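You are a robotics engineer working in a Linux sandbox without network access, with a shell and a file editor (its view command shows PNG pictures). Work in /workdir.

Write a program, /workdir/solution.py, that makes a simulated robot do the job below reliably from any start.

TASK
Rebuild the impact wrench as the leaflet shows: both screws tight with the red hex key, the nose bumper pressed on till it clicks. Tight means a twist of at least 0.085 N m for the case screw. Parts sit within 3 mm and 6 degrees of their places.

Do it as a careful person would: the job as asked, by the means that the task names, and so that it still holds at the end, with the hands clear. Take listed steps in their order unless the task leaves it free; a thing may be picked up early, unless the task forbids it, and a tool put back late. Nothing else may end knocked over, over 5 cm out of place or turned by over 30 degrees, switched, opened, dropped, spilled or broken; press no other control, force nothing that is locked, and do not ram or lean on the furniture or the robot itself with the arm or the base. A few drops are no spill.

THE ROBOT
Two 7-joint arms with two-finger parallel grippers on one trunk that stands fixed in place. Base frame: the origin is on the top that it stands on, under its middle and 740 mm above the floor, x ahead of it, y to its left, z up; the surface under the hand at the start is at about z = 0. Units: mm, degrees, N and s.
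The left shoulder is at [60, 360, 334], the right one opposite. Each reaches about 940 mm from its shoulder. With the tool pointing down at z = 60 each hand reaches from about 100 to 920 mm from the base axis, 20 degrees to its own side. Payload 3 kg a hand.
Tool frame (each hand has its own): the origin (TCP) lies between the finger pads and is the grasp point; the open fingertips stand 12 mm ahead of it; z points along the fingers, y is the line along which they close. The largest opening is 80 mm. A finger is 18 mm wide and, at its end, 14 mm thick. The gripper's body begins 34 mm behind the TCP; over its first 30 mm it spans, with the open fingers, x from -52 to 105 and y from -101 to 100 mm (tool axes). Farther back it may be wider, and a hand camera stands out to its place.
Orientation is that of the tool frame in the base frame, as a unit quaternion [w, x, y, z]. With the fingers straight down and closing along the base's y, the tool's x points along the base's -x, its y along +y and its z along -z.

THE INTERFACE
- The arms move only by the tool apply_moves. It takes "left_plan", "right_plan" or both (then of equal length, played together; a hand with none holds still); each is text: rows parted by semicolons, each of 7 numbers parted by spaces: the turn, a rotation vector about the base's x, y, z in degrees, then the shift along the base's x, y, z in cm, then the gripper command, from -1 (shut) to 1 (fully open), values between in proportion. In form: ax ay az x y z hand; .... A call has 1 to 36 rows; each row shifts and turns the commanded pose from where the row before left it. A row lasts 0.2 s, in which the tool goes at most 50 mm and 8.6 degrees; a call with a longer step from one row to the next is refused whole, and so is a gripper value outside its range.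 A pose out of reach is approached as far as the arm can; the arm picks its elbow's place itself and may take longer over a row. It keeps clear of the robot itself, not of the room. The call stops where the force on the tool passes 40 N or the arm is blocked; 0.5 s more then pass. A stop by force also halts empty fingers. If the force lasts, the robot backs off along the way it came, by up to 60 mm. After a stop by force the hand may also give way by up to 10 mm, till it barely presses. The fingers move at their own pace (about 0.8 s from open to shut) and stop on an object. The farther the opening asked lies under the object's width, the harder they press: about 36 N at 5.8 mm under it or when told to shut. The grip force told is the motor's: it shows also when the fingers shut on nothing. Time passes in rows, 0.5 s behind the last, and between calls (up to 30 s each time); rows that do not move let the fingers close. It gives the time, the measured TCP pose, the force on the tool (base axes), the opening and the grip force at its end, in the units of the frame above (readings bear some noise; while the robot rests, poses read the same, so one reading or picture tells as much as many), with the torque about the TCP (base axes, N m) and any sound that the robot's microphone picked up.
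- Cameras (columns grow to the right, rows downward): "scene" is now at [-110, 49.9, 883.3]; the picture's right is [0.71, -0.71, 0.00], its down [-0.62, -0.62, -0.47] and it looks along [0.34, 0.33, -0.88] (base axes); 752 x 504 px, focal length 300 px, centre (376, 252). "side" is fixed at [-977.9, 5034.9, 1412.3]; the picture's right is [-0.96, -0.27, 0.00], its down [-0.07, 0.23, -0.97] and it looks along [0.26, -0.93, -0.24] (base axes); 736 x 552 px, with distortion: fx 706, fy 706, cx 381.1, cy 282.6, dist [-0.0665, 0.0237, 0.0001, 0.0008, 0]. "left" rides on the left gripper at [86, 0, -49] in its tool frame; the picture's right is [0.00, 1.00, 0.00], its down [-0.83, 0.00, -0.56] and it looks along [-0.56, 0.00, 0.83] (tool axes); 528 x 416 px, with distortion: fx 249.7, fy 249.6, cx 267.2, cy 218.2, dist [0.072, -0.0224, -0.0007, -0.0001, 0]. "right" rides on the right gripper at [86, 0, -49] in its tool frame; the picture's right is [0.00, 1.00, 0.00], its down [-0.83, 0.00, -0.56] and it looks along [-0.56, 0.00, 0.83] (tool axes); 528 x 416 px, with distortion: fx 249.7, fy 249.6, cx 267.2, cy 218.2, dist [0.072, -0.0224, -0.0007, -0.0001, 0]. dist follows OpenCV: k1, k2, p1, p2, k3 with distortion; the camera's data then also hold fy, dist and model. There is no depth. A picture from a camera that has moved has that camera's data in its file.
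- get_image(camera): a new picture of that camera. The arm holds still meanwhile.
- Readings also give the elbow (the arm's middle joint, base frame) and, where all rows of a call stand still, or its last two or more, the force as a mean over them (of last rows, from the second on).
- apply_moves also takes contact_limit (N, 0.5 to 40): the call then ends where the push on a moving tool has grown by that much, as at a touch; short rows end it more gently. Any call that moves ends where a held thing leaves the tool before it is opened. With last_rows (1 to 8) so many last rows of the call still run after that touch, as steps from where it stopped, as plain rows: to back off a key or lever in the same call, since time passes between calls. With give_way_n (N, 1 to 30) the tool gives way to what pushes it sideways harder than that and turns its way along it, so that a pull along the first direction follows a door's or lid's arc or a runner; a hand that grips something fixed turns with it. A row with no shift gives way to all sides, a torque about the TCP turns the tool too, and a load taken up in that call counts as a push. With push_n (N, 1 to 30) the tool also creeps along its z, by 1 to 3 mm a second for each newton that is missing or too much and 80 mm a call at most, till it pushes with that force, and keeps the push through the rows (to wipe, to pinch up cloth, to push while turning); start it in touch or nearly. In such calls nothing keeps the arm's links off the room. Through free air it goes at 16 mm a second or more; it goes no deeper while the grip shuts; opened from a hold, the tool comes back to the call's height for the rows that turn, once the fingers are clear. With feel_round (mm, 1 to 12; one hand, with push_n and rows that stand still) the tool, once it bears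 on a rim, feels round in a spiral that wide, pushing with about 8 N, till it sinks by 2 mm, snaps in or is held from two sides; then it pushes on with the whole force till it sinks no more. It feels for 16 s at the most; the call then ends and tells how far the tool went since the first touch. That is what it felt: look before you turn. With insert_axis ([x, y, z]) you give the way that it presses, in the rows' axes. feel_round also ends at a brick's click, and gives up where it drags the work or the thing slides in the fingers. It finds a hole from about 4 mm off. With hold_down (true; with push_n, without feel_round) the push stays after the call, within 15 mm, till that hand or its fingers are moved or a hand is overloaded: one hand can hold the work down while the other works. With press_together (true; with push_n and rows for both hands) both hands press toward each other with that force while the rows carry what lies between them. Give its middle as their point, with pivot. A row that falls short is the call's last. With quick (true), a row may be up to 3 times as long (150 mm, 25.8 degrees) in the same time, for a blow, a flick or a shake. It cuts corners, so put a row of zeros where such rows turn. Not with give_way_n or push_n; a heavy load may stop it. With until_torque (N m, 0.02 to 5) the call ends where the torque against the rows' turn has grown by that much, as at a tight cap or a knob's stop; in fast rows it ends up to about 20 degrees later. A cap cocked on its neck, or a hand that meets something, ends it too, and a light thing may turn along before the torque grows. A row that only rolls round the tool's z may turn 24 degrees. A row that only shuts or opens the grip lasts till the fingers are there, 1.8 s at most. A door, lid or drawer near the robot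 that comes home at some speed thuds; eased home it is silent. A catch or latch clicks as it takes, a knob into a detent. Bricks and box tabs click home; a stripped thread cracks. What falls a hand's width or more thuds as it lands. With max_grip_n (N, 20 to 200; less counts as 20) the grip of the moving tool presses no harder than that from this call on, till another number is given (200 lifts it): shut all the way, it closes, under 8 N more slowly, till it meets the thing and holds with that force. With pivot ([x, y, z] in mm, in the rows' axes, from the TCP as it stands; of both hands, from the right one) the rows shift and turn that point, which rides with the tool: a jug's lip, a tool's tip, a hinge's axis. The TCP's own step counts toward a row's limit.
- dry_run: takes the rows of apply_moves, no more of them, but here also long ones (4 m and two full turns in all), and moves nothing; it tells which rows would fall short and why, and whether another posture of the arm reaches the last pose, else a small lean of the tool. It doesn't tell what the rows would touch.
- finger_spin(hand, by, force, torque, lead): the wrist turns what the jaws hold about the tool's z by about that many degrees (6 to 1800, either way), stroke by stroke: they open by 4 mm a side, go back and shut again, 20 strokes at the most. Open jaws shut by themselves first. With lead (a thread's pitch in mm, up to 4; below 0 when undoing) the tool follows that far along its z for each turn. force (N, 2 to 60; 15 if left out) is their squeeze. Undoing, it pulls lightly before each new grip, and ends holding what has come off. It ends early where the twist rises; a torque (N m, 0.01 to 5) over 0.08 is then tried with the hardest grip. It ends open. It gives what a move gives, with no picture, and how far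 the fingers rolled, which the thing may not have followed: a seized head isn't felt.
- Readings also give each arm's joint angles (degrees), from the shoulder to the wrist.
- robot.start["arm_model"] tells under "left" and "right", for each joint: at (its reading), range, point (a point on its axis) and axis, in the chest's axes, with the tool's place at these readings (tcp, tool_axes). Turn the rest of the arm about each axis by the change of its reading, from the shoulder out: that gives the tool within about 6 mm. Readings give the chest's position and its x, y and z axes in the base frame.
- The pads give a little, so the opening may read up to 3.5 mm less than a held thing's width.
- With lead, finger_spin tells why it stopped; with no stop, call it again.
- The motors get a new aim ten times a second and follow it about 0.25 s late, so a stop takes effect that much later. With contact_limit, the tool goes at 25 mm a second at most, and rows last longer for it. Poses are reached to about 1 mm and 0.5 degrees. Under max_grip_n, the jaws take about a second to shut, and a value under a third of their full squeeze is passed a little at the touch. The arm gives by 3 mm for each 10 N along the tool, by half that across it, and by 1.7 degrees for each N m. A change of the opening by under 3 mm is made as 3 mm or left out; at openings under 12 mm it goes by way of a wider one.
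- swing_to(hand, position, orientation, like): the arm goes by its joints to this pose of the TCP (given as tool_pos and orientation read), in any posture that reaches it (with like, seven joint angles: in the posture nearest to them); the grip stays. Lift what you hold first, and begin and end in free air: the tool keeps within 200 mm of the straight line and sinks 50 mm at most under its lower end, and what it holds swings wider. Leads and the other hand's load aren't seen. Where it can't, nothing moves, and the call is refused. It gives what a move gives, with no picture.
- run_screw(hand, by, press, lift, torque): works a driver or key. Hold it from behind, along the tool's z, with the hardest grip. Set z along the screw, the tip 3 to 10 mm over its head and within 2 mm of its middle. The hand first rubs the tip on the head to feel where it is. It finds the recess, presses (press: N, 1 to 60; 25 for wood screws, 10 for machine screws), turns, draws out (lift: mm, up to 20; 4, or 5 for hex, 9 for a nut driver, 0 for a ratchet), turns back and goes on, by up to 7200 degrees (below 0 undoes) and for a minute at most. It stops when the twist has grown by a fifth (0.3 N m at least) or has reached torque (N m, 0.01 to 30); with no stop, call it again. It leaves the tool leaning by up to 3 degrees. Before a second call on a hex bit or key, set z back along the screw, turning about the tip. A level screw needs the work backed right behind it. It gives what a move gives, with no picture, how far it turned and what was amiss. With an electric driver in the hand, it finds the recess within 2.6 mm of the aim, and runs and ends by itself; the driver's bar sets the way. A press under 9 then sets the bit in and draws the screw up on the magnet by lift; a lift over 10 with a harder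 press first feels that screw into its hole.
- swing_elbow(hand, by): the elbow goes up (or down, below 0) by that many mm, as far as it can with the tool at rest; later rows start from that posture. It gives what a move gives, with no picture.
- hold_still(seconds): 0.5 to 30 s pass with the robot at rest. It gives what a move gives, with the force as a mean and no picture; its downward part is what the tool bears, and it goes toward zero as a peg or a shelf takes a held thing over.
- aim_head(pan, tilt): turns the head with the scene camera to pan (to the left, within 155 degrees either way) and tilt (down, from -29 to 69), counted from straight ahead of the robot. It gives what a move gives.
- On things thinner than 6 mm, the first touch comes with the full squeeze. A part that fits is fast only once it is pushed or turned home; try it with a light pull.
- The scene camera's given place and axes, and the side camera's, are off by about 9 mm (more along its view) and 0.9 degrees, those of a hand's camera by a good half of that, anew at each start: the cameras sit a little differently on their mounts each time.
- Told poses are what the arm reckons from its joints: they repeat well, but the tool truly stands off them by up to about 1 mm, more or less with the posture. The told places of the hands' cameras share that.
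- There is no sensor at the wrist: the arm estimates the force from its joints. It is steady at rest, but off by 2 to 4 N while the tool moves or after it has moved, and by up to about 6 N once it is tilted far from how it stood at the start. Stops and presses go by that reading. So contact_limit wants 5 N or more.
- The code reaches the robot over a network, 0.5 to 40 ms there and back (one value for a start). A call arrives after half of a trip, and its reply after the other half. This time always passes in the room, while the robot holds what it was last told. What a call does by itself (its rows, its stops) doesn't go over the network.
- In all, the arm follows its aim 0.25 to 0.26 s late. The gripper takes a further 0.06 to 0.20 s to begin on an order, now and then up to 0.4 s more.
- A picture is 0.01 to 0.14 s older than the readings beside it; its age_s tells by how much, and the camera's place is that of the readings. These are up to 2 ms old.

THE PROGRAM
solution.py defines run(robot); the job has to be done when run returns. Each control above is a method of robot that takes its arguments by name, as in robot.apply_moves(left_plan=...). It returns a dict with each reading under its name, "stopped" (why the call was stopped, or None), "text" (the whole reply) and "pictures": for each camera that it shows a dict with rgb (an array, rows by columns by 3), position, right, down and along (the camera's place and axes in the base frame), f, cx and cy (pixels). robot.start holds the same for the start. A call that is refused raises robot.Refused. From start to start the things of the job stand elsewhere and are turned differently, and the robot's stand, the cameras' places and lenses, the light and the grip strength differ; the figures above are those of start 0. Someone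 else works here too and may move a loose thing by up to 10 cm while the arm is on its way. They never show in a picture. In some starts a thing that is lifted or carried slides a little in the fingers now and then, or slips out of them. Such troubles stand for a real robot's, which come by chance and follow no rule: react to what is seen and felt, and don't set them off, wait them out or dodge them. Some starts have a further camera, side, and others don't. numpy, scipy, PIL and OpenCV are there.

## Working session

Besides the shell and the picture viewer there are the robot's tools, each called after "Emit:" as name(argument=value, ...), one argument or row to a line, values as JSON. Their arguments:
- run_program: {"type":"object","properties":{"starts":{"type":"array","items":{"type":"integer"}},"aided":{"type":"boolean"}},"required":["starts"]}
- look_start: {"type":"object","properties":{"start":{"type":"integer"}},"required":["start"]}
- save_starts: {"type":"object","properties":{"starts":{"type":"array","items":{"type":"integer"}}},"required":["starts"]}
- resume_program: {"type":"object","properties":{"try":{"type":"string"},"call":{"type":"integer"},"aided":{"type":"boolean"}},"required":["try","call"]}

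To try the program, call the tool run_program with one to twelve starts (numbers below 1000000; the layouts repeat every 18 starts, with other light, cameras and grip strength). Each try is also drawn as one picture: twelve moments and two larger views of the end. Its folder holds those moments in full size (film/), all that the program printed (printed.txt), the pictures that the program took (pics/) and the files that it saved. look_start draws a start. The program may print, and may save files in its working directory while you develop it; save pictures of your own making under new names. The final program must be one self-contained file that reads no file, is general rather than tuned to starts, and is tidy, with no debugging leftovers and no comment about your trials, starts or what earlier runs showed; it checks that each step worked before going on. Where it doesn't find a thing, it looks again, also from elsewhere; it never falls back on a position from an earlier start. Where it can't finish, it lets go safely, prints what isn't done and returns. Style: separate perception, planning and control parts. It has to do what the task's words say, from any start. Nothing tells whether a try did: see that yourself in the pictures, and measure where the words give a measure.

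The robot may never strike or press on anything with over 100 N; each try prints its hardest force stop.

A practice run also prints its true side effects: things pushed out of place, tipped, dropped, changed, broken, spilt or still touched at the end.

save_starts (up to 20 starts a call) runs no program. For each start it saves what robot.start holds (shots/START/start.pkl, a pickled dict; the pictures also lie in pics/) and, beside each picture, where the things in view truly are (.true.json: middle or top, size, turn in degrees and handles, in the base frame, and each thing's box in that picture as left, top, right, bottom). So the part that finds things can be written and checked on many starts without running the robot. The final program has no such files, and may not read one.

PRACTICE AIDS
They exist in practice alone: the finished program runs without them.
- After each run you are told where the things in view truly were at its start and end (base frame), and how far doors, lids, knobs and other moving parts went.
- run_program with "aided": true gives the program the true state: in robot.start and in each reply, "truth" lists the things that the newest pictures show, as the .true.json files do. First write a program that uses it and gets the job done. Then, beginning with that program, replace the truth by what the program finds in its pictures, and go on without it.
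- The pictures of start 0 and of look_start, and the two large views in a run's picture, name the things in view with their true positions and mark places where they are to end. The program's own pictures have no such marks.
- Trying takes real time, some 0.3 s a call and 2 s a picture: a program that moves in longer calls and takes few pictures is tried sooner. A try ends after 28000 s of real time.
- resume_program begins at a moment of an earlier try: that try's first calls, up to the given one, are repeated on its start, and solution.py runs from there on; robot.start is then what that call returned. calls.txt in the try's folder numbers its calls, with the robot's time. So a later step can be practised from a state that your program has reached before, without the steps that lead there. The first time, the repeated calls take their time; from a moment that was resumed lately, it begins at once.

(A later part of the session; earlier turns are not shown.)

```bash
cd /workdir; cat src/a_head.py src/b_shapes.py src/b_parts.py
```

```text
"""Rebuild the impact wrench on its jig, following the steps of the leaflet.

Lengths are mm, angles degrees and poses 4 x 4 matrices in the base frame.
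The file has five parts: geometry, shapes, perception, planning and control.
"""
from copy import copy
from dataclasses import dataclass, field, replace
from functools import cached_property, partial
from itertools import product

import cv2
import numpy as np
from scipy import ndimage
from scipy.spatial import KDTree
from scipy.spatial.transform import Rotation


class Trouble(Exception):
    """A step did not work out."""


    """A part is not where it was: it has slipped out of the fingers, or someone has moved it."""

    def __init__(self, kind, place):
        super().__init__(f"the {kind.name} does not stay where it is meant to be")
        self.kind, self.place = kind, place


# =============================================================================
# Geometry
# =============================================================================

def pose(xyz=(0, 0, 0), turn=(0, 0, 0)):
    """The pose at xyz, turned by a rotation vector."""
    matrix = np.eye(4)
    matrix[:3, :3] = cv2.Rodrigues(np.radians(np.array(turn, float)))[0]
    matrix[:3, 3] = xyz
    return matrix


def standing(xyz, yaw=0.0):
    """The pose of an upright thing."""
    return pose(xyz, (0, 0, yaw))


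def pointing_down(xyz, yaw=0.0):
    """The pose of a tool that points down, its camera looking toward the bearing yaw."""
    return standing(xyz, yaw) @ pose(turn=(0, 180, 0))


def shifted(matrix, by):
    return pose(by) @ matrix


def raised(matrix, by):
    return shifted(matrix, (0, 0, by))


def inverse(matrix):
    return np.linalg.inv(matrix)


def moved(matrix, points):
    return np.asarray(points, float) @ matrix[:3, :3].T + matrix[:3, 3]


def turn_between(start, end):
    """The rotation vector, about the base axes, that takes one pose to another."""
    return Rotation.from_matrix(end[:3, :3] @ start[:3, :3].T).as_rotvec(degrees=True)


def way_between(start, end):
    """The turn and the shift that take one pose to another."""
    return np.r_[turn_between(start, end), end[:3, 3] - start[:3, 3]]


def yaw_of(matrix):
    """The turn about the vertical, for upright things and for tools that point down."""
    return float(np.degrees(np.arctan2(-matrix[0, 1], matrix[1, 1])))


def tilt_of(matrix):
    return float(np.degrees(np.arccos(np.clip(matrix[2, 2], -1, 1))))


def wrapped(angle, period=360.0):
    return (angle + period / 2) % period - period / 2


def length(vector):
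    return np.linalg.norm(vector, axis=-1)


def apart(a, b):
    """The level distance between two poses."""
    return float(length(a[:2, 3] - b[:2, 3]))


def heading(angle):
    return np.array([np.cos(np.radians(angle)), np.sin(np.radians(angle)), 0.0])


# =============================================================================
# Shapes
# =============================================================================

SKIN = 0.3


@dataclass
class Tube:
    """An upright cylinder, solid or bored."""
    radius: float
    low: float
    high: float
    bore: float = 0.0
    at: tuple = (0.0, 0.0)

    def blocks(self, points, rays):
        """Whether each ray, from its point to the eye, runs through this solid."""
        with np.errstate(divide="ignore", invalid="ignore"):
            ends = (np.array([[self.low + SKIN], [self.high - SKIN]]) - points[:, 2]) / rays[:, 2]
        first, last = np.clip(ends.min(0), 0, 1), np.clip(ends.max(0), 0, 1)
        start, run = points[:, :2] - self.at, rays[:, :2]
        closest = np.clip(-(start * run).sum(1) / np.maximum((run * run).sum(1), 1e-9), first, last)
        near, far_a, far_b = (length(start + run * t[:, None]) for t in (closest, first, last))
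        return (last > first) & (near < self.radius - SKIN) & (np.maximum(far_a, far_b) > self.bore + SKIN * (self.bore > 0))

    def corners(self):
        ring = circle(self.radius, 0, self.at, count=20)[0]
        return np.r_[ring + (0, 0, self.low), ring + (0, 0, self.high)]

    def column(self, where):
        x, y, top = moved(where, (*self.at, self.high))
        return x, y, 0, 0, 0, self.radius, top


@dataclass
class Prism:
    """An upright convex prism; its outline runs counterclockwise."""
    outline: np.ndarray
    low: float
    high: float

    def blocks(self, points, rays):
        sides = np.roll(self.outline, -1, 0) - self.outline
        normals = np.c_[sides[:, 1], -sides[:, 0], np.zeros(len(sides))] / length(sides)[:, None]
        limits = np.r_[(normals[:, :2] * self.outline).sum(1), self.high, -self.low] - SKIN
        normals = np.r_[normals, [[0, 0, 1], [0, 0, -1]]]
        rate = rays @ normals.T
        rate[np.abs(rate) < 1e-9] = 1e-9
        cross = (limits - points @ normals.T) / rate
        return np.where(rate < 0, cross, 0).max(1) < np.where(rate > 0, cross, 1).min(1)

    def corners(self):
        return np.concatenate([np.c_[self.outline, np.full(len(self.outline), z)] for z in (self.low, self.high)])

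    def column(self, where):
        low, high = self.outline.min(0), self.outline.max(0)
        x, y, top = moved(where, (*(low + high) / 2, self.high))
        return x, y, yaw_of(where), *(high - low) / 2, 0, top


def rectangle(half_x, half_y, at=(0, 0)):
    return np.array([(1, -1), (1, 1), (-1, 1), (-1, -1)]) * (half_x, half_y) + np.array(at, float)


def circle(radius, z, at=(0, 0), arc=(0, 360), count=None):
    """Points and tangents along a level circle."""
    count = count or int(np.clip(np.radians(arc[1] - arc[0]) * radius / 1.2, 6, 90))
    angles = np.radians(arc[0] + (np.arange(count) + 0.5) / count * (arc[1] - arc[0]))
    c, s, o = np.cos(angles), np.sin(angles), np.zeros(count)
    return np.c_[at[0] + radius * c, at[1] + radius * s, o + z], np.c_[-s, c, o]


def line(start, end, count=None):
    """Points and tangents along a straight edge, short of its ends."""
    start, run = np.array(start, float), np.subtract(end, start)
    count = count or int(np.clip(length(run) / 1.3, 2, 40))
    shares = (np.arange(count) + 0.8) / (count + 0.6)
    return start + shares[:, None] * run, np.tile(run / length(run), (count, 1))


def border(outline, z):
    return [line((*a, z), (*b, z)) for a, b in zip(outline, np.roll(outline, -1, 0))]


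def uprights(outline, low, high):
    return [line((*corner, low), (*corner, high)) for corner in outline]


@dataclass(frozen=True)
class Paint:
    """A range of colours: redness, yellowness and lightness, as logarithms against the wood of the bench."""
    low: tuple
    high: tuple

    def likeness(self, colours):
        beyond = np.maximum(np.maximum(self.low - colours, colours - self.high), 0) / (0.04, 0.05, 0.18)
        return np.exp(-(beyond ** 2).sum(-1))


@dataclass
class Patch:
    """Points of a shape that show in a paint, and points round them that do not."""
    paint: Paint
    inside: np.ndarray
    outside: np.ndarray


def rings(*circles, count=8):
    """Points on level circles (radius, z)."""
    return np.concatenate([circle(radius, z, count=count)[0] for radius, z in circles])


def lattice(xs, ys, zs):
    return np.stack(np.meshgrid(xs, ys, zs, indexing="ij"), -1).reshape(-1, 3).astype(float)


class Shape:
    """Solids that hide things, edges and flanks of tubes that show in a picture, and patches of colour.

    The colours are tried at each of the yaws, and then the edges at each of the turns from the best yaw.
    """

    def __init__(self, solids, edges=(), flanks=(), patches=(), yaws=(0,), turns=(0,)):
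        self.solids, self.curves, self.flanks = list(solids), list(edges), list(flanks)
        self.patches, self.yaws, self.turns = patches, yaws, turns
        self.corners = np.concatenate([solid.corners() for solid in self.solids])
        self.reach = length(self.corners[:, :2]).max()
        self.step = np.clip(self.reach / 8, 3, 7)
        self.looks = [self]

    def columns(self, where):
        """Upright columns that cover the shape at this pose."""
        if tilt_of(where) < 10:
            return [solid.column(where) for solid in self.solids]
        corners = moved(where, self.corners)
        middle = corners[:, :2].mean(0)
        return [(*middle, 0, 0, 0, length(corners[:, :2] - middle).max(), corners[:, 2].max())]

    def hides(self, points, eye):
        hidden = np.zeros(len(points), bool)
        for solid in self.solids:
            hidden |= solid.blocks(points, eye - points)
        return hidden

    def edges(self, eye):
        """The points and tangents of the edges that can be seen from the eye."""
        curves = list(self.curves)
        for tube in self.flanks:
            toward = eye[:2] - tube.at
            spread = np.degrees(np.arccos(min(1.0, tube.radius / max(length(toward), 1e-6))))
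            for side in (spread, -spread):
                foot = tube.at + tube.radius * heading(np.degrees(np.arctan2(toward[1], toward[0])) + side)[:2]
                curves.append(line((*foot, tube.low), (*foot, tube.high)))
        points, tangents = (np.concatenate(column) for column in zip(*curves))
        seen = ~self.hides(points, eye)
        return points[seen], tangents[seen]


class Fallen(Shape):
    """A shape that has tipped over toward x and rests on the bench. Its frame is under a point of the upright shape.

    If it can rock about its own axis, it has further looks for that.
    """

    def __init__(self, whole, tilt, roll, point, yaws=range(0, 360, 4), turns=(-4, -2, 0, 2, 4), rocks=()):
        attitude = pose(turn=(0, tilt, 0)) @ standing((0, 0, 0), roll) @ pose(np.negative(point))
        self.whole, self.rest = whole, raised(attitude, -moved(attitude, whole.corners)[:, 2].min())
        bounds = [(corners.min(0), corners.max(0)) for corners in (moved(self.rest, solid.corners()) for solid in whole.solids)]
        boxes = [Prism(rectangle(*(high - low)[:2] / 2, (low + high)[:2] / 2), low[2], high[2]) for low, high in bounds]
        patches = [Patch(patch.paint, moved(self.rest, patch.inside), moved(self.rest, patch.outside)) for patch in whole.patches]
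        super().__init__(boxes, whole.curves, [], patches, yaws, turns)
        self.step = np.clip(max(box.high for box in boxes) / 10, 3, 7)
        self.looks += [Fallen(whole, tilt, roll + rock, point) for rock in rocks]

    def hides(self, points, eye):
        return self.whole.hides(moved(inverse(self.rest), points), moved(inverse(self.rest), eye))

    def edges(self, eye):
        points, tangents = self.whole.edges(moved(inverse(self.rest), eye))
        return moved(self.rest, points), tangents @ self.rest[:3, :3].T

STEEL = Paint((-0.22, -0.34, -0.1), (-0.12, -0.19, 0.9))
SLATE = Paint((-0.23, -0.38, -0.9), (-0.12, -0.22, 0.0))
BLACK = Paint((-0.25, -0.35, -3.0), (0.05, 0.03, -0.65))
GREY = Paint((-0.25, -0.38, -3.0), (-0.04, -0.11, 0.9))
DULL = Paint((-0.25, -0.38, -3.0), (0.03, -0.02, -0.35))
PAPER = Paint((-0.2, -0.3, -0.2), (-0.08, -0.12, 0.8))
BRASS = Paint((-0.1, 0.25, -0.6), (0.12, 1.5, 0.8))
BLUE = Paint((-1.5, -1.5, -1.5), (-0.24, -0.48, 0.3))
TEAL = Paint((-0.42, -0.42, -1.0), (-0.26, -0.24, 0.2))
ORANGE = Paint((0.15, 0.05, -0.7), (0.5, 0.45, 0.6))
PURPLE = Paint((0.1, -1.0, -1.0), (0.5, -0.5, 0.2))
RED = Paint((0.3, -0.35, -2.5), (3.0, -0.02, 0.3))

PIN_RADIUS, PIN_BEARINGS, HOLE_RADIUS = 13.5, (0, 120, 240), 41.0
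PLATE_HEIGHT, BOARD_HEIGHT, RACK_HEIGHT = 70.0, 12.0, 46.0
PLATE_HOLES = (0, HOLE_RADIUS, -1), (0, -HOLE_RADIUS, -1)
KEY_HOLE, SCREW_HOLES = (0, 0, 4), ((0, 75, 4), (0, 125, 4))


def turned(tubes, rims, paint, inside, outside, flanks=()):
    """A round shape of tubes. Its edges and its patch of colour are level circles (radius, z)."""
    return Shape(tubes, [circle(radius, z) for radius, z in rims], flanks, [Patch(paint, rings(*inside), rings(*outside))])


def hammer_shape():
    body = Tube(25.8, 0, 20, 7.4)
    solids, edges = [body], [circle(25.6, 19.6), circle(7.4, 19.4), circle(25.8, 0.3)]
    for side in (0, 180):
        lug = np.array([14 * heading(side - 23.5)] + [25.3 * heading(side + a) for a in np.linspace(-23.5, 23.5, 5)]
                       + [14 * heading(side + 23.5)])[:, :2]
        solids.append(Prism(lug, 20, 27))
        edges += border(lug, 26.9)
    return Shape(solids, edges, [body], [Patch(STEEL, rings((12, 20), (21, 20)), rings((35, 12)))],
                 turns=range(-90, 90, 10))


def anvil_shape():
    wings, square = rectangle(5.5, 23.6), rectangle(6.3, 6.3)
    collar, shaft = Tube(11, 0, 7.3), Tube(9.25, 7.3, 35.3)
    edges = border(wings, 7.3) + border(wings, 0.2) + border(square, 48.2) + uprights(square, 35.3, 48)
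    patch = Patch(BLACK, np.r_[lattice([0], [0], [5, 25, 42]), lattice([0], [-20, -13, 13, 20], [4])],
                  np.r_[lattice([-17, 17], [-17, 0, 17], [3]), lattice([0], [-31, 31], [3])])
    return Shape([Prism(wings, 0, 7.3), Prism(square, 35.3, 49), collar, shaft],
                 edges + [circle(11, 0.2), circle(9.25, 35.3)], [shaft], [patch], range(0, 180, 12), (-10, -5, 0, 5, 10))


def case_shape():
    solids, flanks = [Tube(31, 0, 77), Tube(16, 77, 91, 10.2)], [Tube(31, 2, 70)]
    edges = [circle(radius, z) for radius, z in ((30.9, 76.9), (31.1, 73.1), (31, 1.2), (16, 79.5), (16.1, 90.6), (9.95, 91.1))]
    for side in (1, -1):
        at = (HOLE_RADIUS * side, 0)
        solids += [Tube(7.4, 0, 59.6, at=at), Prism(rectangle(6, 7.4, (35 * side, 0)), 0, 59.6)]
        edges += [circle(7.35, 59.9, at, (-90 * side, 180 - 90 * side)), circle(3.05, 59.4, at, count=24)]
        edges += [line((31 * side, y, 59.9), (*at[:1], y, 59.9)) for y in (7.35, -7.35)]
        flanks.append(Tube(7.35, 2, 56, at=at))
    patch = Patch(STEEL, rings((25, 78), (13, 90)), rings((50, 75)))
    return Shape(solids, edges, flanks, [patch], turns=range(-90, 90, 6))


def screw_shape():
    edges = [circle(4.65, 71.8), circle(4.7, 65.9), circle(2.75, 71.9), circle(2.6, 0.2)]
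    patch = Patch(BLACK, np.r_[lattice([0], [0], [69, 62, 55]), rings((2.5, 70), count=4)], rings((10, 70)))
    return Shape([Tube(4.9, 66, 71.8), Tube(2.9, 0, 66)], edges, [Tube(4.8, 66.5, 71.3), Tube(2.9, 1, 65)], [patch])


def key_shape():
    edges = [line((-33, y, 114.2), (33, y, 114.2), 20) for y in (7.05, -7.05)] + [circle(2.6, 0.2, count=40)]
    edges += [line((x, -4, z), (x, 4, z), 20) for x in (37.4, -37.4) for z in (115.3, 100.2)]
    patch = Patch(RED, lattice([0, -16, 16, -32, 32], [-2, 2], [112]),
                  np.r_[lattice([-25, 0, 25], [-17, 17], [112]), lattice([-47, 47], [0], [112])])
    return Shape([Prism(rectangle(37.6, 7.3), 100.2, 114.4), Tube(2.7, 0, 101)], edges, [Tube(2.85, 1, 80)], [patch],
                 range(0, 180, 10), (-6, -3, 0, 3, 6))


def plate_shape():
    """The motor's plate with its three pins and two screw holes; its top is at z = 0."""
    middle, ear = 33.8, 8.8
    spread = np.degrees(np.arccos((middle - ear) / HOLE_RADIUS))
    pins = [Tube(2.4, 0, 12, at=PIN_RADIUS * heading(angle)[:2]) for angle in PIN_BEARINGS]
    solids, edges = [Tube(5.2, 0, 10), Tube(middle, -8, 0)] + pins, []
    for side in (90, 270):
        hole = HOLE_RADIUS * heading(side)
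        solids.append(Tube(ear, -8, 0, 3.7, hole[:2]))
        edges += [circle(middle, -0.2, arc=(side + spread, side + 180 - spread)), circle(3.75, 0, hole[:2]),
                  circle(ear, -0.2, hole[:2], (side - spread, side + spread))]
        edges += [line(middle * heading(angle) - (0, 0, 0.2), hole + ear * heading(angle) - (0, 0, 0.2))
                  for angle in (side - spread, side + spread)]
    return Shape(solids, edges, turns=(-1, 0, 1))


def jig_shape():
    """The wrench's motor, grip and battery, clamped on their board, in the frame of the plate."""
    board = rectangle(110, 60, (60, 0))
    solids = [Prism(board, -70, -58), Tube(32, -58, -8), Prism(rectangle(56, 18, (78, 0)), -58, -21),
              Prism(rectangle(13, 8, (55, 0)), -58, -13), Prism(rectangle(13, 30, (145.5, 0)), -58, -8),
              Prism(rectangle(3, 23, (103, 0)), -58, -16), Prism(rectangle(3, 45, (103, 0)), -58, -52)]
    patches = [Patch(STEEL, rings((22, 0), (29, 0)), np.r_[rings((56, 0)), lattice([-41], [-15, 0, 15], [0])]),
               Patch(PURPLE, lattice([140, 151], [-22, 0, 22], [-8]), lattice([145], [-44, 44], [-8]))]
    return Shape(solids + PLATE.solids, PLATE.curves + border(board, -58), [], patches, range(0, 360, 8), range(-8, 9, 2))


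def rack_shape():
    """The block that holds the key and the screws, in the frame of the key's hole."""
    block = rectangle(18, 85, (0, 60))
    patches = [Patch(TEAL, lattice([11, -11], [10, -18, 40, 100, 138], [46]),
                     np.r_[lattice([-32, 32], [-10, 60, 130], [46]), lattice([-8, 8], [-37, 157], [46])]),
               Patch(RED, rings((2, 116), count=4), lattice([0], [120], [116]))]
    edges = border(block, 46) + [circle(4, 46, hole[:2]) for hole in (KEY_HOLE, *SCREW_HOLES)]
    return Shape([Prism(block, 0, 46), Prism(rectangle(12, 107, (0, 60)), 0, 6)], edges, [], patches,
                 range(0, 360, 6), range(-4, 5, 2))


def leaflet_shape():
    """The leaflet leans back from its foot; its frame is at the middle of that edge."""
    lean = np.array([[1, 0, 0], [0, 1, 0], [0.51, 0, 1]])
    across = [0, -200, -150, -100, -50, 50, 100, 150, 200]
    patches = [Patch(PAPER, lattice([0], across, [8, 20]) @ lean, lattice([-10, -22], across, [0])),
               Patch(PAPER, lattice([0], [-202, 202], [8, 30, 60]) @ lean, lattice([0], [-222, 222], [8, 30, 60]) @ lean)]
    steps = [Prism(rectangle(96.5 - 8.5 * step, 210, (96.5 + 8.5 * step, 0)), 0, 33.2 * (step + 1)) for step in range(8)]
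    return Shape(steps, patches=patches, yaws=range(-30, 31, 2))


def pads_shape(gap):
    """The edges of the black finger pads that the hand's camera sees, in the tool frame."""
    runs = [((8.1, 2.5, 9.9), (8.1, 9, 9.9), 9), ((8.1, 9.7, 9), (8.1, 9.7, -5), 12),
            ((6, 8.1, -6), (-7, 8.1, -6), 12), ((-8.1, 1.5, -6), (-8.1, 7.5, -6), 8)]
    edges = [line(*(np.add(end, (0, gap / 2, 0)) * (1, side, 1) for end in ends), count)
             for *ends, count in runs for side in (1, -1)]
    return Shape([Tube(1, -100, -99)], edges)


def fingers_shape(gap):
    """What the fingers hide from the hand's camera, in the tool frame."""
    pieces = [(9, 0, 12, -10, 11), (10, 2, 18, -18, 8), (10, 6, 28, -28, -8), (10, 12, 40, -45, -20)]
    return Shape([Prism(rectangle(half_x, (outer - inner) / 2, (0, side * (gap + inner + outer) / 2)), low, high)
                  for half_x, inner, outer, low, high in pieces for side in (1, -1)])


PLATE = plate_shape()
JIG, RACK, LEAFLET = jig_shape(), rack_shape(), leaflet_shape()
STAND = Shape([Tube(14, 0, 15), Prism(rectangle(12, 34), 0, 5)])


@dataclass(eq=False)
class Kind:
    """A kind of loose part. Its frame is at the middle of its foot."""
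    name: str
    shape: Shape
    width: float            # across the place where it is gripped
    floor: float            # how far above its foot the fingertips stay
    period: float = 0       # the turn after which it looks the same; 0 if it is round
    level: float = 0        # the height of its foot where it waits
    sunk: float = 0         # how deep it stands in its holder there
    turns: tuple = ()       # the only bearings from which it can be gripped, if there are such
    swing: float = 0        # how far it may swing between the pads
    hold: float = 0         # how far along its x it is gripped
    slide: float = 0        # how far off the middle of the pads it is best held
    creep: float = 1        # how readily it shifts between the pads in use
    part: "Kind" = None     # for a part that has fallen over, its kind when it is upright
    handy: bool = False     # whether one hand is enough to stand it up again

    def __post_init__(self):
        self.fallen, self.part = self.part is not None, self.part or self
        self.height = self.shape.corners[:, 2].max()
        self.reach = self.shape.reach
        self.opening, self.release = self.width + (28 if len(self.turns) > 2 else 16), self.width + 8
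        self.close_look = max(40, self.height + 12 - self.floor, self.sunk + 5)
        self.hovers = (max(120 - self.floor - self.level, self.close_look + 25), self.close_look + 25,
                       max(self.close_look, self.sunk + 20))


GEAR = Kind("planet gear", turned([Tube(7.8, 0, 9.7, 2.9)], [(2.5, 9.8), (7.55, 10.1)], BRASS, [(5, 9.5)], [(15, 5)]),
            16.3, 1.5)
SPINDLE = Kind("ring gear spindle",
               turned([Tube(26.9, 0, 16.2), Tube(6.9, 16, 60.5), Tube(3.8, 60, 67.8)], [(26.9, 16.2), (26.8, 1), (2.75, 68)],
                      SLATE, [(13, 16), (22, 16)], [(36, 8)], [Tube(6.8, 16, 60)]), 13.9, 36, swing=10)
SEAT = Kind("spring seat",
            turned([Tube(17.9, 0, 2.7), Tube(10.4, 2.7, 12, 7.4)], [(17.85, 2.6), (10.3, 12.3), (7.2, 11.8)],
                   STEEL, [(14.5, 3), (9, 12)], [(25, 2)]), 21.4, 5)
SPRING = Kind("hammer spring",
              turned([Tube(16.1, 0, 20.4, 13)], [(15.95, 20.4), (12.85, 20.3), (16, 3.15)],
                     BLUE, [(14.5, 19), (14.5, 10)], [(25, 10)], [Tube(16, 2, 19)]), 33, 8)
HAMMER = Kind("striking hammer", hammer_shape(), 52, 3, 180)
ANVIL = Kind("square drive anvil", anvil_shape(), 18.4, 14, 180, swing=10)
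WASHER = Kind("thrust washer", turned([Tube(17.8, 0, 3, 10.2)], [(17.7, 3.3), (10.2, 3.5)], ORANGE, [(14, 3)], [(24, 3), (4, 3)]),
              36, -3.5, level=12, sunk=4, swing=66)
CASE = Kind("hammer case", case_shape(), 32, 80.5, 180, swing=10)
SCREW = Kind("case screw", screw_shape(), 10, 63, level=4, sunk=42, swing=14, slide=3)
KEY = Kind("red hex key", key_shape(), 15, 98, 180, level=4, sunk=42, turns=(0, 180), swing=10, creep=3)
BUMPER = Kind("nose bumper",
              turned([Tube(21.3, 0, 11.6, 16.4)], [(21.35, 11.6), (16.1, 12), (21.2, 1.8)],
                     BLACK, [(19, 11), (19, 3)], [(29, 6), (5, 3)], [Tube(21, 0, 11)]), 43, 1.5)
COUNTS = {GEAR: 3, SPINDLE: 1, SEAT: 1, SPRING: 1, HAMMER: 1, ANVIL: 1, WASHER: 1, CASE: 1, SCREW: 2, KEY: 1, BUMPER: 1}


def fallen(part, width, floor, shape, turns=(0, 180), handy=False):
    """The kind of a part as it lies after a fall."""
    return Kind(f"fallen {part.name}", shape, width, floor, 360 * bool(turns), turns=turns, part=part, handy=handy)


def fallen_screw():
    patch = Patch(BLACK, lattice([0], [0], [36, 3, 14, 25, 47, 58, 69]),
                  np.r_[lattice([0], [-9, 9], [10, 35, 60]), lattice([0], [0], [-7, 79])])
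    whole = Shape(SCREW.shape.solids, SCREW.shape.curves, SCREW.shape.flanks, [patch])
    return fallen(SCREW, 6, 0.7, Fallen(whole, 88.3, 0, (0, 0, 36), turns=(-3, 0, 3, 177, 180, 183)), ASKEW)


def fallen_keys():
    """The key lies flat, is propped on one end of its handle, or stands on its handle."""
    neck = Tube(5.6, 83, 96)
    edges = [line((-31, y, z), (31, y, z), 20) for y in (6, -6) for z in (97, 115)] + [circle(2.6, 0.2, count=16)]
    edges += [line((x, y, 101), (x, y, 112)) for x in (37.4, -37.4) for y in (7.1, -7.1)] + [circle(4.5, 82, count=16)]
    edges += [line((x, -4, z), (x, 4, z)) for x in (37.4, -37.4) for z in (98.5, 114.5)]
    whole = partial(Shape, [*KEY.shape.solids, neck], edges, [*KEY.shape.flanks, neck])
    flat = [Patch(DULL, lattice([0], [0], [65, 10, 25, 45, 78]), lattice([-10, 10], [0], [20, 45, 70])),
            Patch(RED, lattice([0, -15, 15, -32, 32], [0], [107]), lattice([-25, 25], [0], [88, 125]))]
    propped = [Patch(RED, lattice([-27, -34, -15, 0, 15], [0], [107]), lattice([-34], [-25, 25], [107])),
               Patch(DULL, lattice([0], [0], [10, 25, 40, 55]), lattice([0], [-10, 10], [15, 45]))]
    headlong = [Patch(RED, np.r_[lattice([0], [5], [100]), lattice([-33, -20, 20, 33], [-3, 3], [101])],
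                      lattice([-32, 32], [-14, 14], [105]))]
    return [fallen(KEY, 6, 1, Fallen(whole(flat), 90, 90, (0, 0, 65)), ASKEW),
            fallen(KEY, 15, 60, Fallen(whole(propped), 69.5, 0, (-27, 0, 107))),
            fallen(KEY, 6, 80, Fallen(whole(headlong), 180, 90, (0, 0, 0), turns=range(-8, 9, 2)))]


def fallen_spindle():
    solids = SPINDLE.shape.solids
    patch = Patch(GREY, np.r_[lattice([0, -18], [0, -18, 18], [8]), lattice([0], [0], [40, 50, 60])],
                  np.r_[lattice([0], [-35, 35], [8]), lattice([0], [-16, 16], [45, 60])])
    whole = Shape(solids, [circle(26.9, 16.2), circle(26.9, 0), circle(3.8, 67.8)], solids[:2], [patch])
    return fallen(SPINDLE, 54, 14, Fallen(whole, 115, 0, (0, 0, 8)))


def fallen_anvil():
    patch = Patch(BLACK, np.r_[lattice([0], [0], [20, 10, 30, 42]), lattice([0], [-20, -13, 13, 20], [4])],
                  np.r_[lattice([0], [-18, 18], [20, 30, 42]), lattice([0], [0], [-9, 57])])
    edges = ANVIL.shape.curves + uprights(rectangle(5.5, 23.6), 0, 7.3)
    whole = Shape(ANVIL.shape.solids, edges, ANVIL.shape.flanks, [patch])
    shape = Fallen(whole, 93.6, 0, (0, 0, 24), range(0, 360, 6), range(-12, 13, 4), (-13, -6.5, 6.5, 13))
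    return fallen(ANVIL, ANVIL.width, 1, shape, handy=True)


def fallen_case():
    """The case can roll till one of its ears meets the bench, so only its round edges count."""
    patch = Patch(GREY, np.r_[lattice([0], [0], [45, 5, 88]), lattice([-26, 26], [0], [6, 70])],
                  np.r_[lattice([-32, 32], [0], [92]), lattice([-20, 20], [0], [-22]), lattice([0], [0], [112])])
    whole = Shape(CASE.shape.solids, CASE.shape.curves[:6], [Tube(31, 2, 72), Tube(16, 78, 90)], [patch])
    shape = Fallen(whole, 90, 90, (0, 0, 45), range(0, 360, 15), range(0, 360, 6))
    return replace(fallen(CASE, CASE.width, 19, shape, handy=True), hold=44.5)


def on_its_rim(part, height, bore, paint):
    """A round part that stands like a wheel."""
    radius = part.width / 2
    tube = Tube(radius - 0.2, 0, height, bore)
    inside = np.r_[lattice([-0.8 * radius], [0], [height / 2]), lattice([0], [-0.8 * radius, 0.8 * radius], [height / 2]),
                   lattice([-0.6 * radius], [-0.6 * radius, 0.6 * radius], [0.3 * height, 0.7 * height])]
    outside = np.r_[lattice([0], [-radius - 5, radius + 5], [height / 2]),
                    lattice([0], [0], [-0.6 * radius, height + 0.6 * radius])]
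    edges = [circle(rim, z) for rim in (tube.radius, bore) for z in (0, height)]
    whole = Shape([tube], edges, [tube], [Patch(paint, inside, outside)])
    shape = Fallen(whole, 90, 0, (0, 0, height / 2), range(0, 180, 15), range(-30, 31, 6))
    return fallen(part, part.width, max(1, radius - 9), shape, handy=True)


def upside_down(part, radius, floor):
    """A steel part that shows the flat underside of its widest tube."""
    patch = Patch(GREY, rings((10, 0), (radius - 3, 0)), rings((radius + 8, 0)))
    whole = Shape(part.shape.solids, [circle(radius, 0.6), circle(7.4, 0.4)], part.shape.flanks, [patch])
    return fallen(part, 2 * radius, floor, Fallen(whole, 180, 0, (0, 0, 0), (0,), (0,)), ())


# The fingers turn a thin rod into line as they shut, so it can also be gripped askew.
ASKEW = (0, 180, 22, -22, 158, -158, 45, -45, 135, -135)
FALLEN = [fallen_screw(), *fallen_keys(), fallen_spindle(), fallen_anvil(), fallen_case(),
          on_its_rim(GEAR, 10, 2.6, BRASS), on_its_rim(SPRING, 20.4, 13, BLUE), on_its_rim(HAMMER, 20, 7.4, GREY),
          on_its_rim(BUMPER, 11.8, 16.2, BLACK), upside_down(HAMMER, 25.8, 13), upside_down(SEAT, 17.9, 4)]
```

```bash
cd /workdir; cat src/c_vision.py src/c_eyes.py
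```

```text
# =============================================================================
# Perception
# =============================================================================

MOUNT = pose((86, 0, -49.3), (0, -34.23, 0)) @ pose(turn=(0, 0, 90))
BENCH = np.array([(0, -560), (760, 680)])


def nudged(where, values):
    """A pose shifted by the first three values, and turned about its origin by the other three."""
    matrix = pose(where[:3, 3] + values[:3], values[3:6])
    matrix[:3, :3] = matrix[:3, :3] @ where[:3, :3]
    return matrix


class Camera:
    """What has been learnt of a hand's camera: how it sits off its mount, and how it shows the bench's wood."""

    def __init__(self):
        self.offset = np.zeros(6)
        self.wood = None


class View:
    """One picture of a hand's camera, with its lens and the pose of the hand."""

    def __init__(self, picture, source, gap):
        self.source, self.gap = source, gap
        axes = np.array([picture["right"], picture["down"], picture["along"]], float).T
        self.told = pose(picture["position"], Rotation.from_matrix(axes).as_rotvec(degrees=True))
        self.tool = self.told @ inverse(MOUNT)
        self.screens = [(fingers_shape(gap), self.tool)]
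        self.focal = np.array([picture["f"], picture.get("fy", picture["f"])], float)
        self.centre = np.array([picture["cx"], picture["cy"]], float)
        self.dist = np.array(picture.get("dist", np.zeros(5)), float)
        self.rgb = np.asarray(picture["rgb"], np.float32)
        self.size = np.array(self.rgb.shape[1::-1])
        slopes = [ndimage.gaussian_filter(self.rgb, (0.8, 0.8, 0), order=order) for order in ((0, 1, 0), (1, 0, 0))]
        self.slopes = np.concatenate(slopes, 2)
        self.painted = {}

    @property
    def camera(self):
        return self.camera_at(self.source.offset)

    def camera_at(self, offset):
        return self.told @ pose(offset[:3], offset[3:6])

    @cached_property
    def colours(self):
        """Each pixel's redness, yellowness and lightness against the wood of the bench."""
        logs = np.log(cv2.GaussianBlur(self.rgb, (0, 0), 0.7) + 4)
        colours = np.dstack([logs[..., 0] - logs[..., 1], logs[..., 1] - logs[..., 2], logs[..., 1]])
        if self.source.wood is None:
            pixels = self.project(lattice(range(150, 500, 10), range(-450, 550, 10), [0]))
            self.source.wood = np.median(sample(colours, pixels[self.inside(pixels)]), 0)
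        colours = colours - self.source.wood
        wooden = length(colours[..., :2]) < 0.05
        return colours - (0, 0, np.median(colours[wooden, 2]) if wooden.mean() > 0.03 else 0)

    @cached_property
    def clear(self):
        """One for the pixels that show something other than the fingers."""
        mask = np.ones(self.rgb.shape[:2], np.uint8)
        for shape, where in self.screens:
            for solid in shape.solids:
                hull = cv2.convexHull(self.project(moved(where, solid.corners())).astype(np.int32))
                cv2.fillConvexPoly(mask, hull, 0)
        return cv2.erode(mask, np.ones((7, 7)), borderValue=0)

    def cells(self, points):
        """The rows and columns at which points show, or the nearest on the picture's border."""
        return tuple(np.moveaxis(np.clip(self.project(points) + 0.5, 0, self.size - 1).astype(int), -1, 0)[::-1])

    def shows(self, points):
        return self.clear[self.cells(points)] > 0

    def likeness(self, paint, points):
        """How like a paint the picture is where points show, and whether they do show."""
        if paint not in self.painted:
            self.painted[paint] = (paint.likeness(self.colours) * self.clear).astype(np.float32)
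        cells = self.cells(points)
        return self.painted[paint][cells], self.clear[cells]

    def pixels(self, points):
        """Where points, given in the camera's frame, show in the picture."""
        depth = np.maximum(points[..., 2], 1.0)
        x, y = points[..., 0] / depth, points[..., 1] / depth
        k1, k2, p1, p2, k3 = self.dist
        r2 = np.minimum(x * x + y * y, 2.5)
        swell = 1 + r2 * (k1 + r2 * (k2 + r2 * k3))
        bent = [x * swell + 2 * p1 * x * y + p2 * (r2 + 2 * x * x), y * swell + p1 * (r2 + 2 * y * y) + 2 * p2 * x * y]
        return np.stack(bent, -1) * self.focal + self.centre

    def project(self, points):
        return self.pixels(moved(inverse(self.camera), points))

    def inside(self, pixels, margin=4):
        return np.all((pixels >= margin) & (pixels < self.size - margin), -1)

    def trusted(self, old, new):
        """A pose as this view has measured it, but at its old distance if the view is too flat to tell that."""
        ray = new[:3, 3] - self.camera[:3, 3]
        level = ray * (1, 1, 0) / length(ray[:2])
        doubt = np.clip((np.degrees(np.arctan2(length(ray[:2]), -ray[2])) - 52) / 12, 0, 1)
        return shifted(new, doubt * ((old - new)[:3, 3] @ level) * level)

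    def contrast(self, pixels, normals):
        """How fast the colour changes across edges at these pixels."""
        slopes = sample(self.slopes, pixels)
        return length(slopes[..., :3] * normals[..., :1] + slopes[..., 3:] * normals[..., 1:])


def steady(views):
    """The last of a camera's views, with only the edges that stay put: those of the fingers and of what they hold."""
    view = copy(views[-1])
    view.slopes = np.median([each.slopes for each in views], 0)
    return view


def sample(image, pixels):
    """The picture's values at pixels that need not be whole."""
    x = np.clip(pixels[..., 0], 0, image.shape[1] - 1.001)
    y = np.clip(pixels[..., 1], 0, image.shape[0] - 1.001)
    i, j = y.astype(int), x.astype(int)
    u, v = (x - j).astype(np.float32), (y - i).astype(np.float32)
    if image.ndim == 3:
        u, v = u[..., None], v[..., None]
    return (image[i, j] * (1 - u) + image[i, j + 1] * u) * (1 - v) + (image[i + 1, j] * (1 - u) + image[i + 1, j + 1] * u) * v


@dataclass
class Sighting:
    """A shape in a view. place(values) is its pose in the camera's frame; screens may hide it."""
    view: View
    shape: Shape
    place: object
    screens: list = field(default_factory=list)

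    def edges(self, values):
        """The visible edge points in the shape's frame, with their pixels and normals."""
        place = self.place(values)
        points, tangents = self.shape.edges(inverse(place)[:3, 3])
        ahead = moved(place, points)
        pixels = self.view.pixels(ahead)
        run = self.view.pixels(moved(place, points + 0.1 * tangents)) - pixels
        keep = self.view.inside(pixels) & (ahead[:, 2] > 20)
        keep &= length(run) > 0.03 * self.view.focal[0] / np.maximum(ahead[:, 2], 20)
        for screen, where in self.screens:
            into = inverse(where) @ self.view.camera
            keep &= ~screen.hides(moved(into, ahead), into[:3, 3])
        normals = run[keep, ::-1] * (1, -1) / length(run[keep])[:, None]
        return points[keep], pixels[keep], normals


def nearest_edges(view, pixels, normals, reach):
    """For each pixel, how far along its normal the picture has an edge, and a weight for that edge."""
    steps = np.arange(-reach - 1, reach + 1.01, 0.5)
    across = pixels[:, None] + steps[:, None] * normals[:, None]
    aside = normals[:, None, ::-1] * (0.7, -0.7)
    strength = (view.contrast(across + aside, normals[:, None]) + view.contrast(across - aside, normals[:, None])) / 2
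    left, middle, right = strength[:, :-2], strength[:, 1:-1], strength[:, 2:]
    merit = np.where((middle >= left) & (middle > right), middle, 0) * np.exp(-(steps[1:-1] / reach) ** 2)
    rows, best = np.arange(len(pixels)), merit.argmax(1)
    a, b, c = left[rows, best], middle[rows, best], right[rows, best]
    offsets = steps[1:-1][best] + 0.25 * (a - c) / np.minimum(a - 2 * b + c, -1e-6)
    found = merit[rows, best] > 0
    return np.where(found, offsets, 0), found * b * b / (b * b + 25)


@dataclass
class Fit:
    values: np.ndarray
    match: float
    count: int

    @property
    def support(self):
        """How many more of the edge points lie on edges than would by chance."""
        return (self.match - 0.2) * self.count


def fit_edges(sightings, start, sigmas, prior=None, reaches=(3, 2, 1.5, 1.5)):
    """Adjust the values till the shapes' edges lie on the pictures' edges, within sigmas of the prior."""
    values = np.array(start, float)
    prior = values.copy() if prior is None else np.array(prior, float)
    stiffness = np.diag(1 / np.square(np.array(sigmas, float)))
    for reach in reaches:
        rows, offsets, weights = [], [], []
        for sighting in sightings:
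            points, pixels, normals = sighting.edges(values)
            beside = [sighting.view.pixels(moved(sighting.place(values + 0.01 * unit), points))
                      for unit in np.eye(len(values))]
            rows.append((((np.array(beside) - pixels) * normals).sum(-1) / 0.01).T)
            offset, weight = nearest_edges(sighting.view, pixels, normals, reach)
            offsets.append(offset)
            weights.append(weight)
        rows, offsets, weights = np.concatenate(rows), np.concatenate(offsets), np.concatenate(weights)
        step = np.zeros(len(values))
        for _ in range(4):
            trust = weights / (1 + ((offsets - rows @ step) / (0.35 * reach)) ** 2) / 2.0
            normal = rows.T @ (rows * trust[:, None]) + stiffness
            step = np.linalg.solve(normal, rows.T @ (trust * offsets) + stiffness @ (prior - values))
        values += step
    agree = weights * np.exp(-((offsets - rows @ step) / 1.0) ** 2)
    return Fit(values, float(agree.mean()) if len(agree) else 0.0, len(agree))


def best_overlay(sighting, starts, shifts, liking=1.0):
    """Of all the starting values, each with all the shifts, the one that puts the edges on the most contrast."""
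    view, best, most = sighting.view, np.array(starts[0], float), 0
    for values in np.array(starts, float):
        points, _, normals = (column[::2] for column in sighting.edges(values))
        place = sighting.place(values)
        axes = np.array([sighting.place(values + unit)[:3, 3] - place[:3, 3] for unit in np.eye(6)[:3]])
        pixels = view.pixels(moved(place, points) + (shifts @ axes)[:, None])
        merits = liking * (np.minimum(view.contrast(pixels, normals), 12) * view.inside(pixels, 0)).sum(1) / (len(points) + 10)
        if merits.max() > most:
            best, most = np.r_[values[:3] + shifts[merits.argmax()], values[3:]], merits.max()
    return best


def paint_share(views, paint, points):
    """How like a paint the pictures are, on the whole, at each set of points. Also how much of each set shows."""
    total = shown = 0
    for view in views:
        likeness, shows = view.likeness(paint, points)
        total, shown = total + likeness, shown + shows
    seen = shown > 0
    return (total / np.maximum(shown, 1)).sum(-1) / np.maximum(seen.sum(-1), 1), seen.mean(-1)


def colour_match(views, shape, spots, yaw):
    """How well the pictures' colours agree with a shape that stands at each of the spots, from 0 to 1."""
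    match = 0
    for patch in shape.patches:
        (inside, seen), (outside, _) = (paint_share(views, patch.paint, spots[:, None] + moved(standing((0, 0, 0), yaw), points))
                                        for points in (patch.inside, patch.outside))
        match += (inside - outside) * np.minimum(1, 1.5 * seen) / len(shape.patches)
    return match


def likely_poses(views, shape, level, count, area=BENCH):
    """The upright poses on a level at which the pictures' colours are most like a shape's."""
    spots = lattice(*(np.arange(low, high, shape.step) for low, high in area.T), [level])
    first = shape.patches[0]
    spots = spots[paint_share(views, first.paint, spots[:, None] + first.inside[:1])[0] > 0.25]
    if not len(spots):
        return []
    matches = np.array([colour_match(views, shape, spots, yaw) for yaw in shape.yaws])
    yaws, matches = np.array(shape.yaws)[matches.argmax(0)], matches.max(0)
    poses = []
    while len(poses) < count and matches.max() > 0.2:
        best = matches.argmax()
        poses.append(standing(spots[best], yaws[best]))
        matches[length(spots - spots[best]) < max(15, 0.8 * shape.reach)] = 0
    return poses


def square(half, step):
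    """Level shifts that cover a square."""
    ticks = np.arange(-half, half + 0.01, step)
    return lattice(ticks, ticks, [0])


def measure(view, shape, guess, screens, span, turns=(0,), rise=0.01, tilt=0.01, by_colour=False):
    """The pose near a guess at which a shape fits a picture best, and how well its edges match there.

    It is looked for within span sideways, at each of the turns; rise and tilt tell how far else it may be off.
    """
    shifts, spin, fits = square(span, max(0.8, span / 10)), 5 if len(shape.turns) > 1 else 0.01, []
    liking = 0.3 + np.maximum(0, colour_match([view], shape, guess[:3, 3] + shifts, yaw_of(guess))) if by_colour else 1
    for look in shape.looks:
        sighting = Sighting(view, look, lambda values: inverse(view.camera) @ nudged(guess, values), view.screens + screens)
        start = best_overlay(sighting, [(0, 0, 0, 0, 0, turn) for turn in turns], shifts, liking)
        fits.append(fit_edges([sighting], start, (span, span, rise, tilt, tilt, spin), np.r_[np.zeros(5), start[5]]))
    fit = max(fits, key=lambda fit: fit.match)
    return nudged(guess, fit.values), fit.match * min(1, fit.count / 25)


def judge(views, shape, guess, screens, span, turns):
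    """The pose near a guess at which a shape stands, and how sure that is by edges and colours, from 0 to 1."""
    top = moved(guess, shape.patches[0].inside)
    showing = sorted(views, key=lambda view: length(view.camera[:3, 3] - top[0]) + 500 * (1 - view.shows(top).mean()))
    fits = [measure(view, shape, guess, screens, span, turns, by_colour=True) for view in showing[:2] if shape.curves]
    where, match = max(fits, key=lambda fit: fit[1], default=(guess, 0.6))
    return where, match * colour_match(views, shape, where[None, :3, 3], yaw_of(where))[0]


class Eyes:
    """Takes pictures with the hands' cameras, and keeps what is known of the bench up to date."""

    SURE = 0.33

    def __init__(self, link, bench):
        self.link, self.bench = link, bench
        self.cameras = {"left": Camera(), "right": Camera()}

    def look(self, hand):
        picture = self.link.call("get_image", camera=hand.side)["pictures"][hand.side]
        return View(picture, self.cameras[hand.side], hand.gap)

    @staticmethod
    def pads(view):
        return Sighting(view, pads_shape(view.gap), lambda values: inverse(view.camera_at(values)) @ view.tool)

    def place_camera(self, views):
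        """Find where a camera sits from where it shows the finger pads, which are the same in all its views."""
        starts = [(0, 0, depth, 0, 0, roll) for depth in range(-32, 33) for roll in (-1, 0, 1)]
        start = best_overlay(self.pads(steady(views)), starts, square(16, 0.8))
        fit = fit_edges([self.pads(view) for view in views], start, (5, 5, 8, 0.3, 0.3, 0.5), np.zeros(6), (4, 3, 2, 1.5, 1.5))
        if fit.match < 0.6:
            raise Trouble("a hand's camera does not show its fingers")
        views[0].source.offset = fit.values

    def true_camera(self, views):
        """Find how a camera is turned from pictures of the plate, taken all round one upright axis."""
        camera, plate = views[0].source, self.bench.plate
        seen = [measure(view, PLATE, plate, [], 7, (-2, 0, 2))[0] for view in views]

        def sighting(view):
            return Sighting(view, PLATE, lambda values: inverse(view.camera_at(values)) @ nudged(plate, values[6:]), view.screens)

        sightings = [sighting(view) for view in views] + [self.pads(views[0])]
        sigmas, prior = (5, 5, 8, 0.6, 0.6, 0.6, 5, 5, 0.4, 0.01, 0.01, 2), np.zeros(12)
        start = np.r_[camera.offset, np.mean([where[:3, 3] for where in seen], 0) - plate[:3, 3], 0, 0, 0]
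        fit = fit_edges(sightings, start, sigmas, prior, (6, 5, 4, 3, 2, 1.5, 1.5))
        if fit.match < 0.5:
            return False
        camera.offset = fit.values[:6]
        self.bench.fixtures[JIG] = nudged(plate, fit.values[6:] * (1, 1, 0, 0, 0, 1))
        return True

    def find_fixtures(self, views):
        """Find the jig, the rack and the leaflet. Whether all three are known now."""
        for shape, level in ((JIG, PLATE_HEIGHT), (RACK, 0), (LEAFLET, 0)):
            found = [judge(views, shape, guess, [], 12, shape.turns) for guess in likely_poses(views, shape, level, 2)]
            where, merit = max(found, key=lambda entry: entry[1], default=(None, 0))
            if merit > self.SURE:
                self.bench.fixtures[shape] = where
        return all(shape in self.bench.fixtures for shape in (JIG, RACK, LEAFLET))

    def guesses(self, views, kind, area):
        """The poses at which parts of a kind may stand. One that has been carried may have dropped on a fixture."""
        bench, count = self.bench, COUNTS[kind.part] + 3
        poses = likely_poses(views, kind.shape, kind.level, count, area)
        if kind is WASHER and STAND in bench.fixtures:
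            poses = [where for where in poses if apart(where, bench.fixtures[STAND]) < 6]
            poses += likely_poses(views, kind.shape, 0, 2, area)
        if kind in (SCREW, KEY):
            holes = moved(bench.fixtures[RACK], SCREW_HOLES if kind is SCREW else [KEY_HOLE, *SCREW_HOLES])
            return [standing(hole, yaw_of(min(poses, key=lambda where: length(where[:3, 3] - hole))))
                    for hole in holes if poses]
        fixtures = Room([column for shape, where in bench.fixtures.items() if shape is not STAND
                         for column in shape.columns(where)])
        for level in (BOARD_HEIGHT, RACK_HEIGHT) if kind.part in bench.carried else ():
            poses += [where for where in likely_poses(views, kind.shape, level, count, area)
                      if fixtures.distance(where[:3, 3] - (0, 0, 1)) < 0]
        return [where for where in poses if fixtures.distance(where[:3, 3] + (0, 0, 4)) > 3]

    def is_gone(self, views, thing):
        """Whether the pictures show the place of a thing from above, and show it empty."""
        top = moved(thing.pose, thing.kind.shape.patches[0].inside)
        screens = self.bench.screens(thing.pose, thing)
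        showing = [view for view in views
                   if apart(view.camera, thing.pose) < view.camera[2, 3] - top[0, 2] and view.shows(top).all() and not any(
                       shape.hides(moved(inverse(where), top), moved(inverse(where), view.camera[:3, 3])).any()
                       for shape, where in screens)]
        return bool(showing) and paint_share(showing, thing.kind.shape.patches[0].paint, top)[0] < 0.2

    def merit_needed(self, views, kind, where):
        """How sure a find has to be: more so if it is one too many, or in a place that has misled before."""
        if min(length(view.camera[:3, 3] - where[:3, 3]) for view in views) > 520:
            return 1
        if kind.part not in self.bench.missing():
            return 1 if kind.fallen else 0.5
        doubts = sum(thing.kind is kind and apart(where, thing.pose) < 15 for thing in self.bench.doubted)
        return self.SURE + 0.06 * (kind.fallen + doubts)

    def take_stock(self, views, area=BENCH):
        """Forget the loose parts that are not where they were, and add those that stand in new places.

        Gives the poses at which a part that is still missing may be, the likeliest first.
        """
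        bench, found, leads = self.bench, [], []
        bench.things = [thing for thing in bench.things if thing.fitted or not self.is_gone(views, thing)]
        kinds = [kind for kind, count in COUNTS.items() if sum(thing.fitted and thing.kind is kind for thing in bench.things) < count]
        for kind in kinds + [kind for kind in FALLEN if kind.part in bench.carried and kind.part in bench.missing()]:
            for guess in self.guesses(views, kind, area):
                if all(apart(guess, thing.pose) > 8 for thing in bench.things):
                    span = 8 if kind.fallen else 5
                    found.append((*judge(views, kind.shape, guess, bench.screens(guess), span, kind.shape.turns), kind))
        for where, merit, kind in sorted(found, key=lambda entry: -entry[1]):
            if any(apart(where, thing.pose) < (kind.width + thing.kind.width) / 2 - 2 for thing in bench.things):
                continue
            if merit > self.merit_needed(views, kind, where):
                bench.things.append(Thing(kind, where))
            elif merit > 0.2 and all(apart(where, lead) > 50 for _, lead in leads):
                leads.append((kind.part, where))
        return [where for kind, where in leads if kind in bench.missing()]

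    def find(self, hand, thing, others=False):
        """Look where a loose thing is, and at the others round it if asked. Whether it is still there."""
        view, shape = self.look(hand), thing.kind.shape
        turns = shape.turns if thing.kind.fallen else (-5, 0, 5) if thing.kind.period else (0,)
        where, match = measure(view, shape, thing.pose, self.bench.screens(thing.pose, thing), 5, turns, by_colour=True)
        colour = colour_match([view], shape, where[None, :3, 3], yaw_of(where))[0]
        if match * (0.5 + colour) > 0.38:
            thing.pose = view.trusted(thing.pose, where)
        else:
            self.bench.doubt(thing)
        if others or thing not in self.bench.things:
            self.take_stock([view], thing.pose[:2, 3] + [[-150], [150]])
        return thing in self.bench.things

    @staticmethod
    def held(view, load, screens=()):
        return Sighting(view, load.kind.shape, lambda values: inverse(view.camera) @ view.tool @ load.place(values),
                        [*view.screens, *screens])

    def correct_grip(self, view, hand):
        """Find how the held thing lies between the fingers: about as it was taken, unless it has slid or swung."""
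        load, kind = hand.load, hand.load.kind
        sighting = self.held(view, load, self.bench.screens(view.tool))
        sigmas = np.array((0.5 * kind.creep, 0.4, 1.5, 0.4, kind.creep if kind.swing else 0.3, 1.0 if kind.period else 0.01))
        fit = fit_edges([sighting], load.slide, sigmas, np.zeros(6))
        swings = [(0, 0, 0, 0, swing, 0) for swing in np.arange(-kind.swing, kind.swing + 1, 2)]
        aside = np.arange(-4, 4.1) if kind.swing else (-1, -0.5, 0, 0.5, 1)
        start = best_overlay(sighting, swings, lattice(aside, [0], np.arange(-4 if kind.swing else -1, 9, 0.5)))
        slid = fit_edges([sighting], start, sigmas, start * (bool(kind.swing), 0, 1, 0, 1, 0))
        if slid.match > max(0.4, fit.match + 0.08) and slid.support > 1.25 * fit.support:
            hand.load = Load(load.thing, load.place(slid.values))
            return slid
        if fit.match > 0.3:
            load.slide = fit.values
        return fit

    def refind_grip(self, views, hand):
        """Find anew how a long thing lies in the fingers, from pictures in which it has different backgrounds."""
        sighting = self.held(steady(views), hand.load)
        shifts, sigmas = lattice(np.arange(-5, 6), [0], np.arange(-4, 10, 0.5)), (1.5, 0.4, 1.5, 1, 2, 1)
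        starts = [best_overlay(sighting, [(0, 0, 0, roll, swing, 0) for roll in (-4, -2, 0, 2, 4)], shifts)
                  for swing in range(-20, 21, 2)]
        fit = max((fit_edges([sighting], start, sigmas) for start in [hand.load.slide, *starts]),
                  key=lambda fit: fit.support - length(fit.values[:3]))
        if fit.match > 0.4:
            hand.load = Load(hand.load.thing, hand.load.place(fit.values))
        return fit

    def drift(self, view, landmark, screens):
        """The small move from where a landmark was thought to be to where this view shows it.

        The plate is fixed and was measured about as well before, so it counts half.
        """
        shape, where = landmark
        others = [(thing.kind.shape, thing.pose) for thing in self.bench.things if thing.fitted and thing.kind.shape is not shape]
        seen, match = measure(view, shape, where, screens + others, 4, (-1, 0, 1), 0.7)
        share = 0 if match < 0.3 else 0.5 if shape is PLATE else 1
        return nudged(where, share * np.roll(way_between(where, seen), 3) * (1, 1, 0, 0, 0, 1)) @ inverse(where)

    def aim(self, hand, goal, landmark):
        """The pose of the tool that puts the held thing at its goal."""
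        view = self.look(hand)
        self.correct_grip(view, hand)
        if landmark:
            goal = self.drift(view, landmark, [(hand.load.kind.shape, view.tool @ inverse(hand.load.grip))]) @ goal
        return goal @ hand.load.grip

    def seated(self, hand, kind, where):
        """The pose of a part if it is seen near a pose on the motor, upright and fully down, else None."""
        turns = (-8, -4, 0, 4, 8) if kind.period else (0,)
        view, patch = self.look(hand), kind.shape.patches[0]
        seen, match = measure(view, kind.shape, where, self.bench.screens(where), 2.4, turns, 1, 1.5)
        colour = paint_share([view], patch.paint, moved(seen, patch.inside))[0]
        if match * (1 + colour) > 0.76 and abs(seen[2, 3] - where[2, 3]) < 2.5 and tilt_of(seen) < 5:
            return standing((*seen[:2, 3], where[2, 3]), yaw_of(seen))
        return None
```

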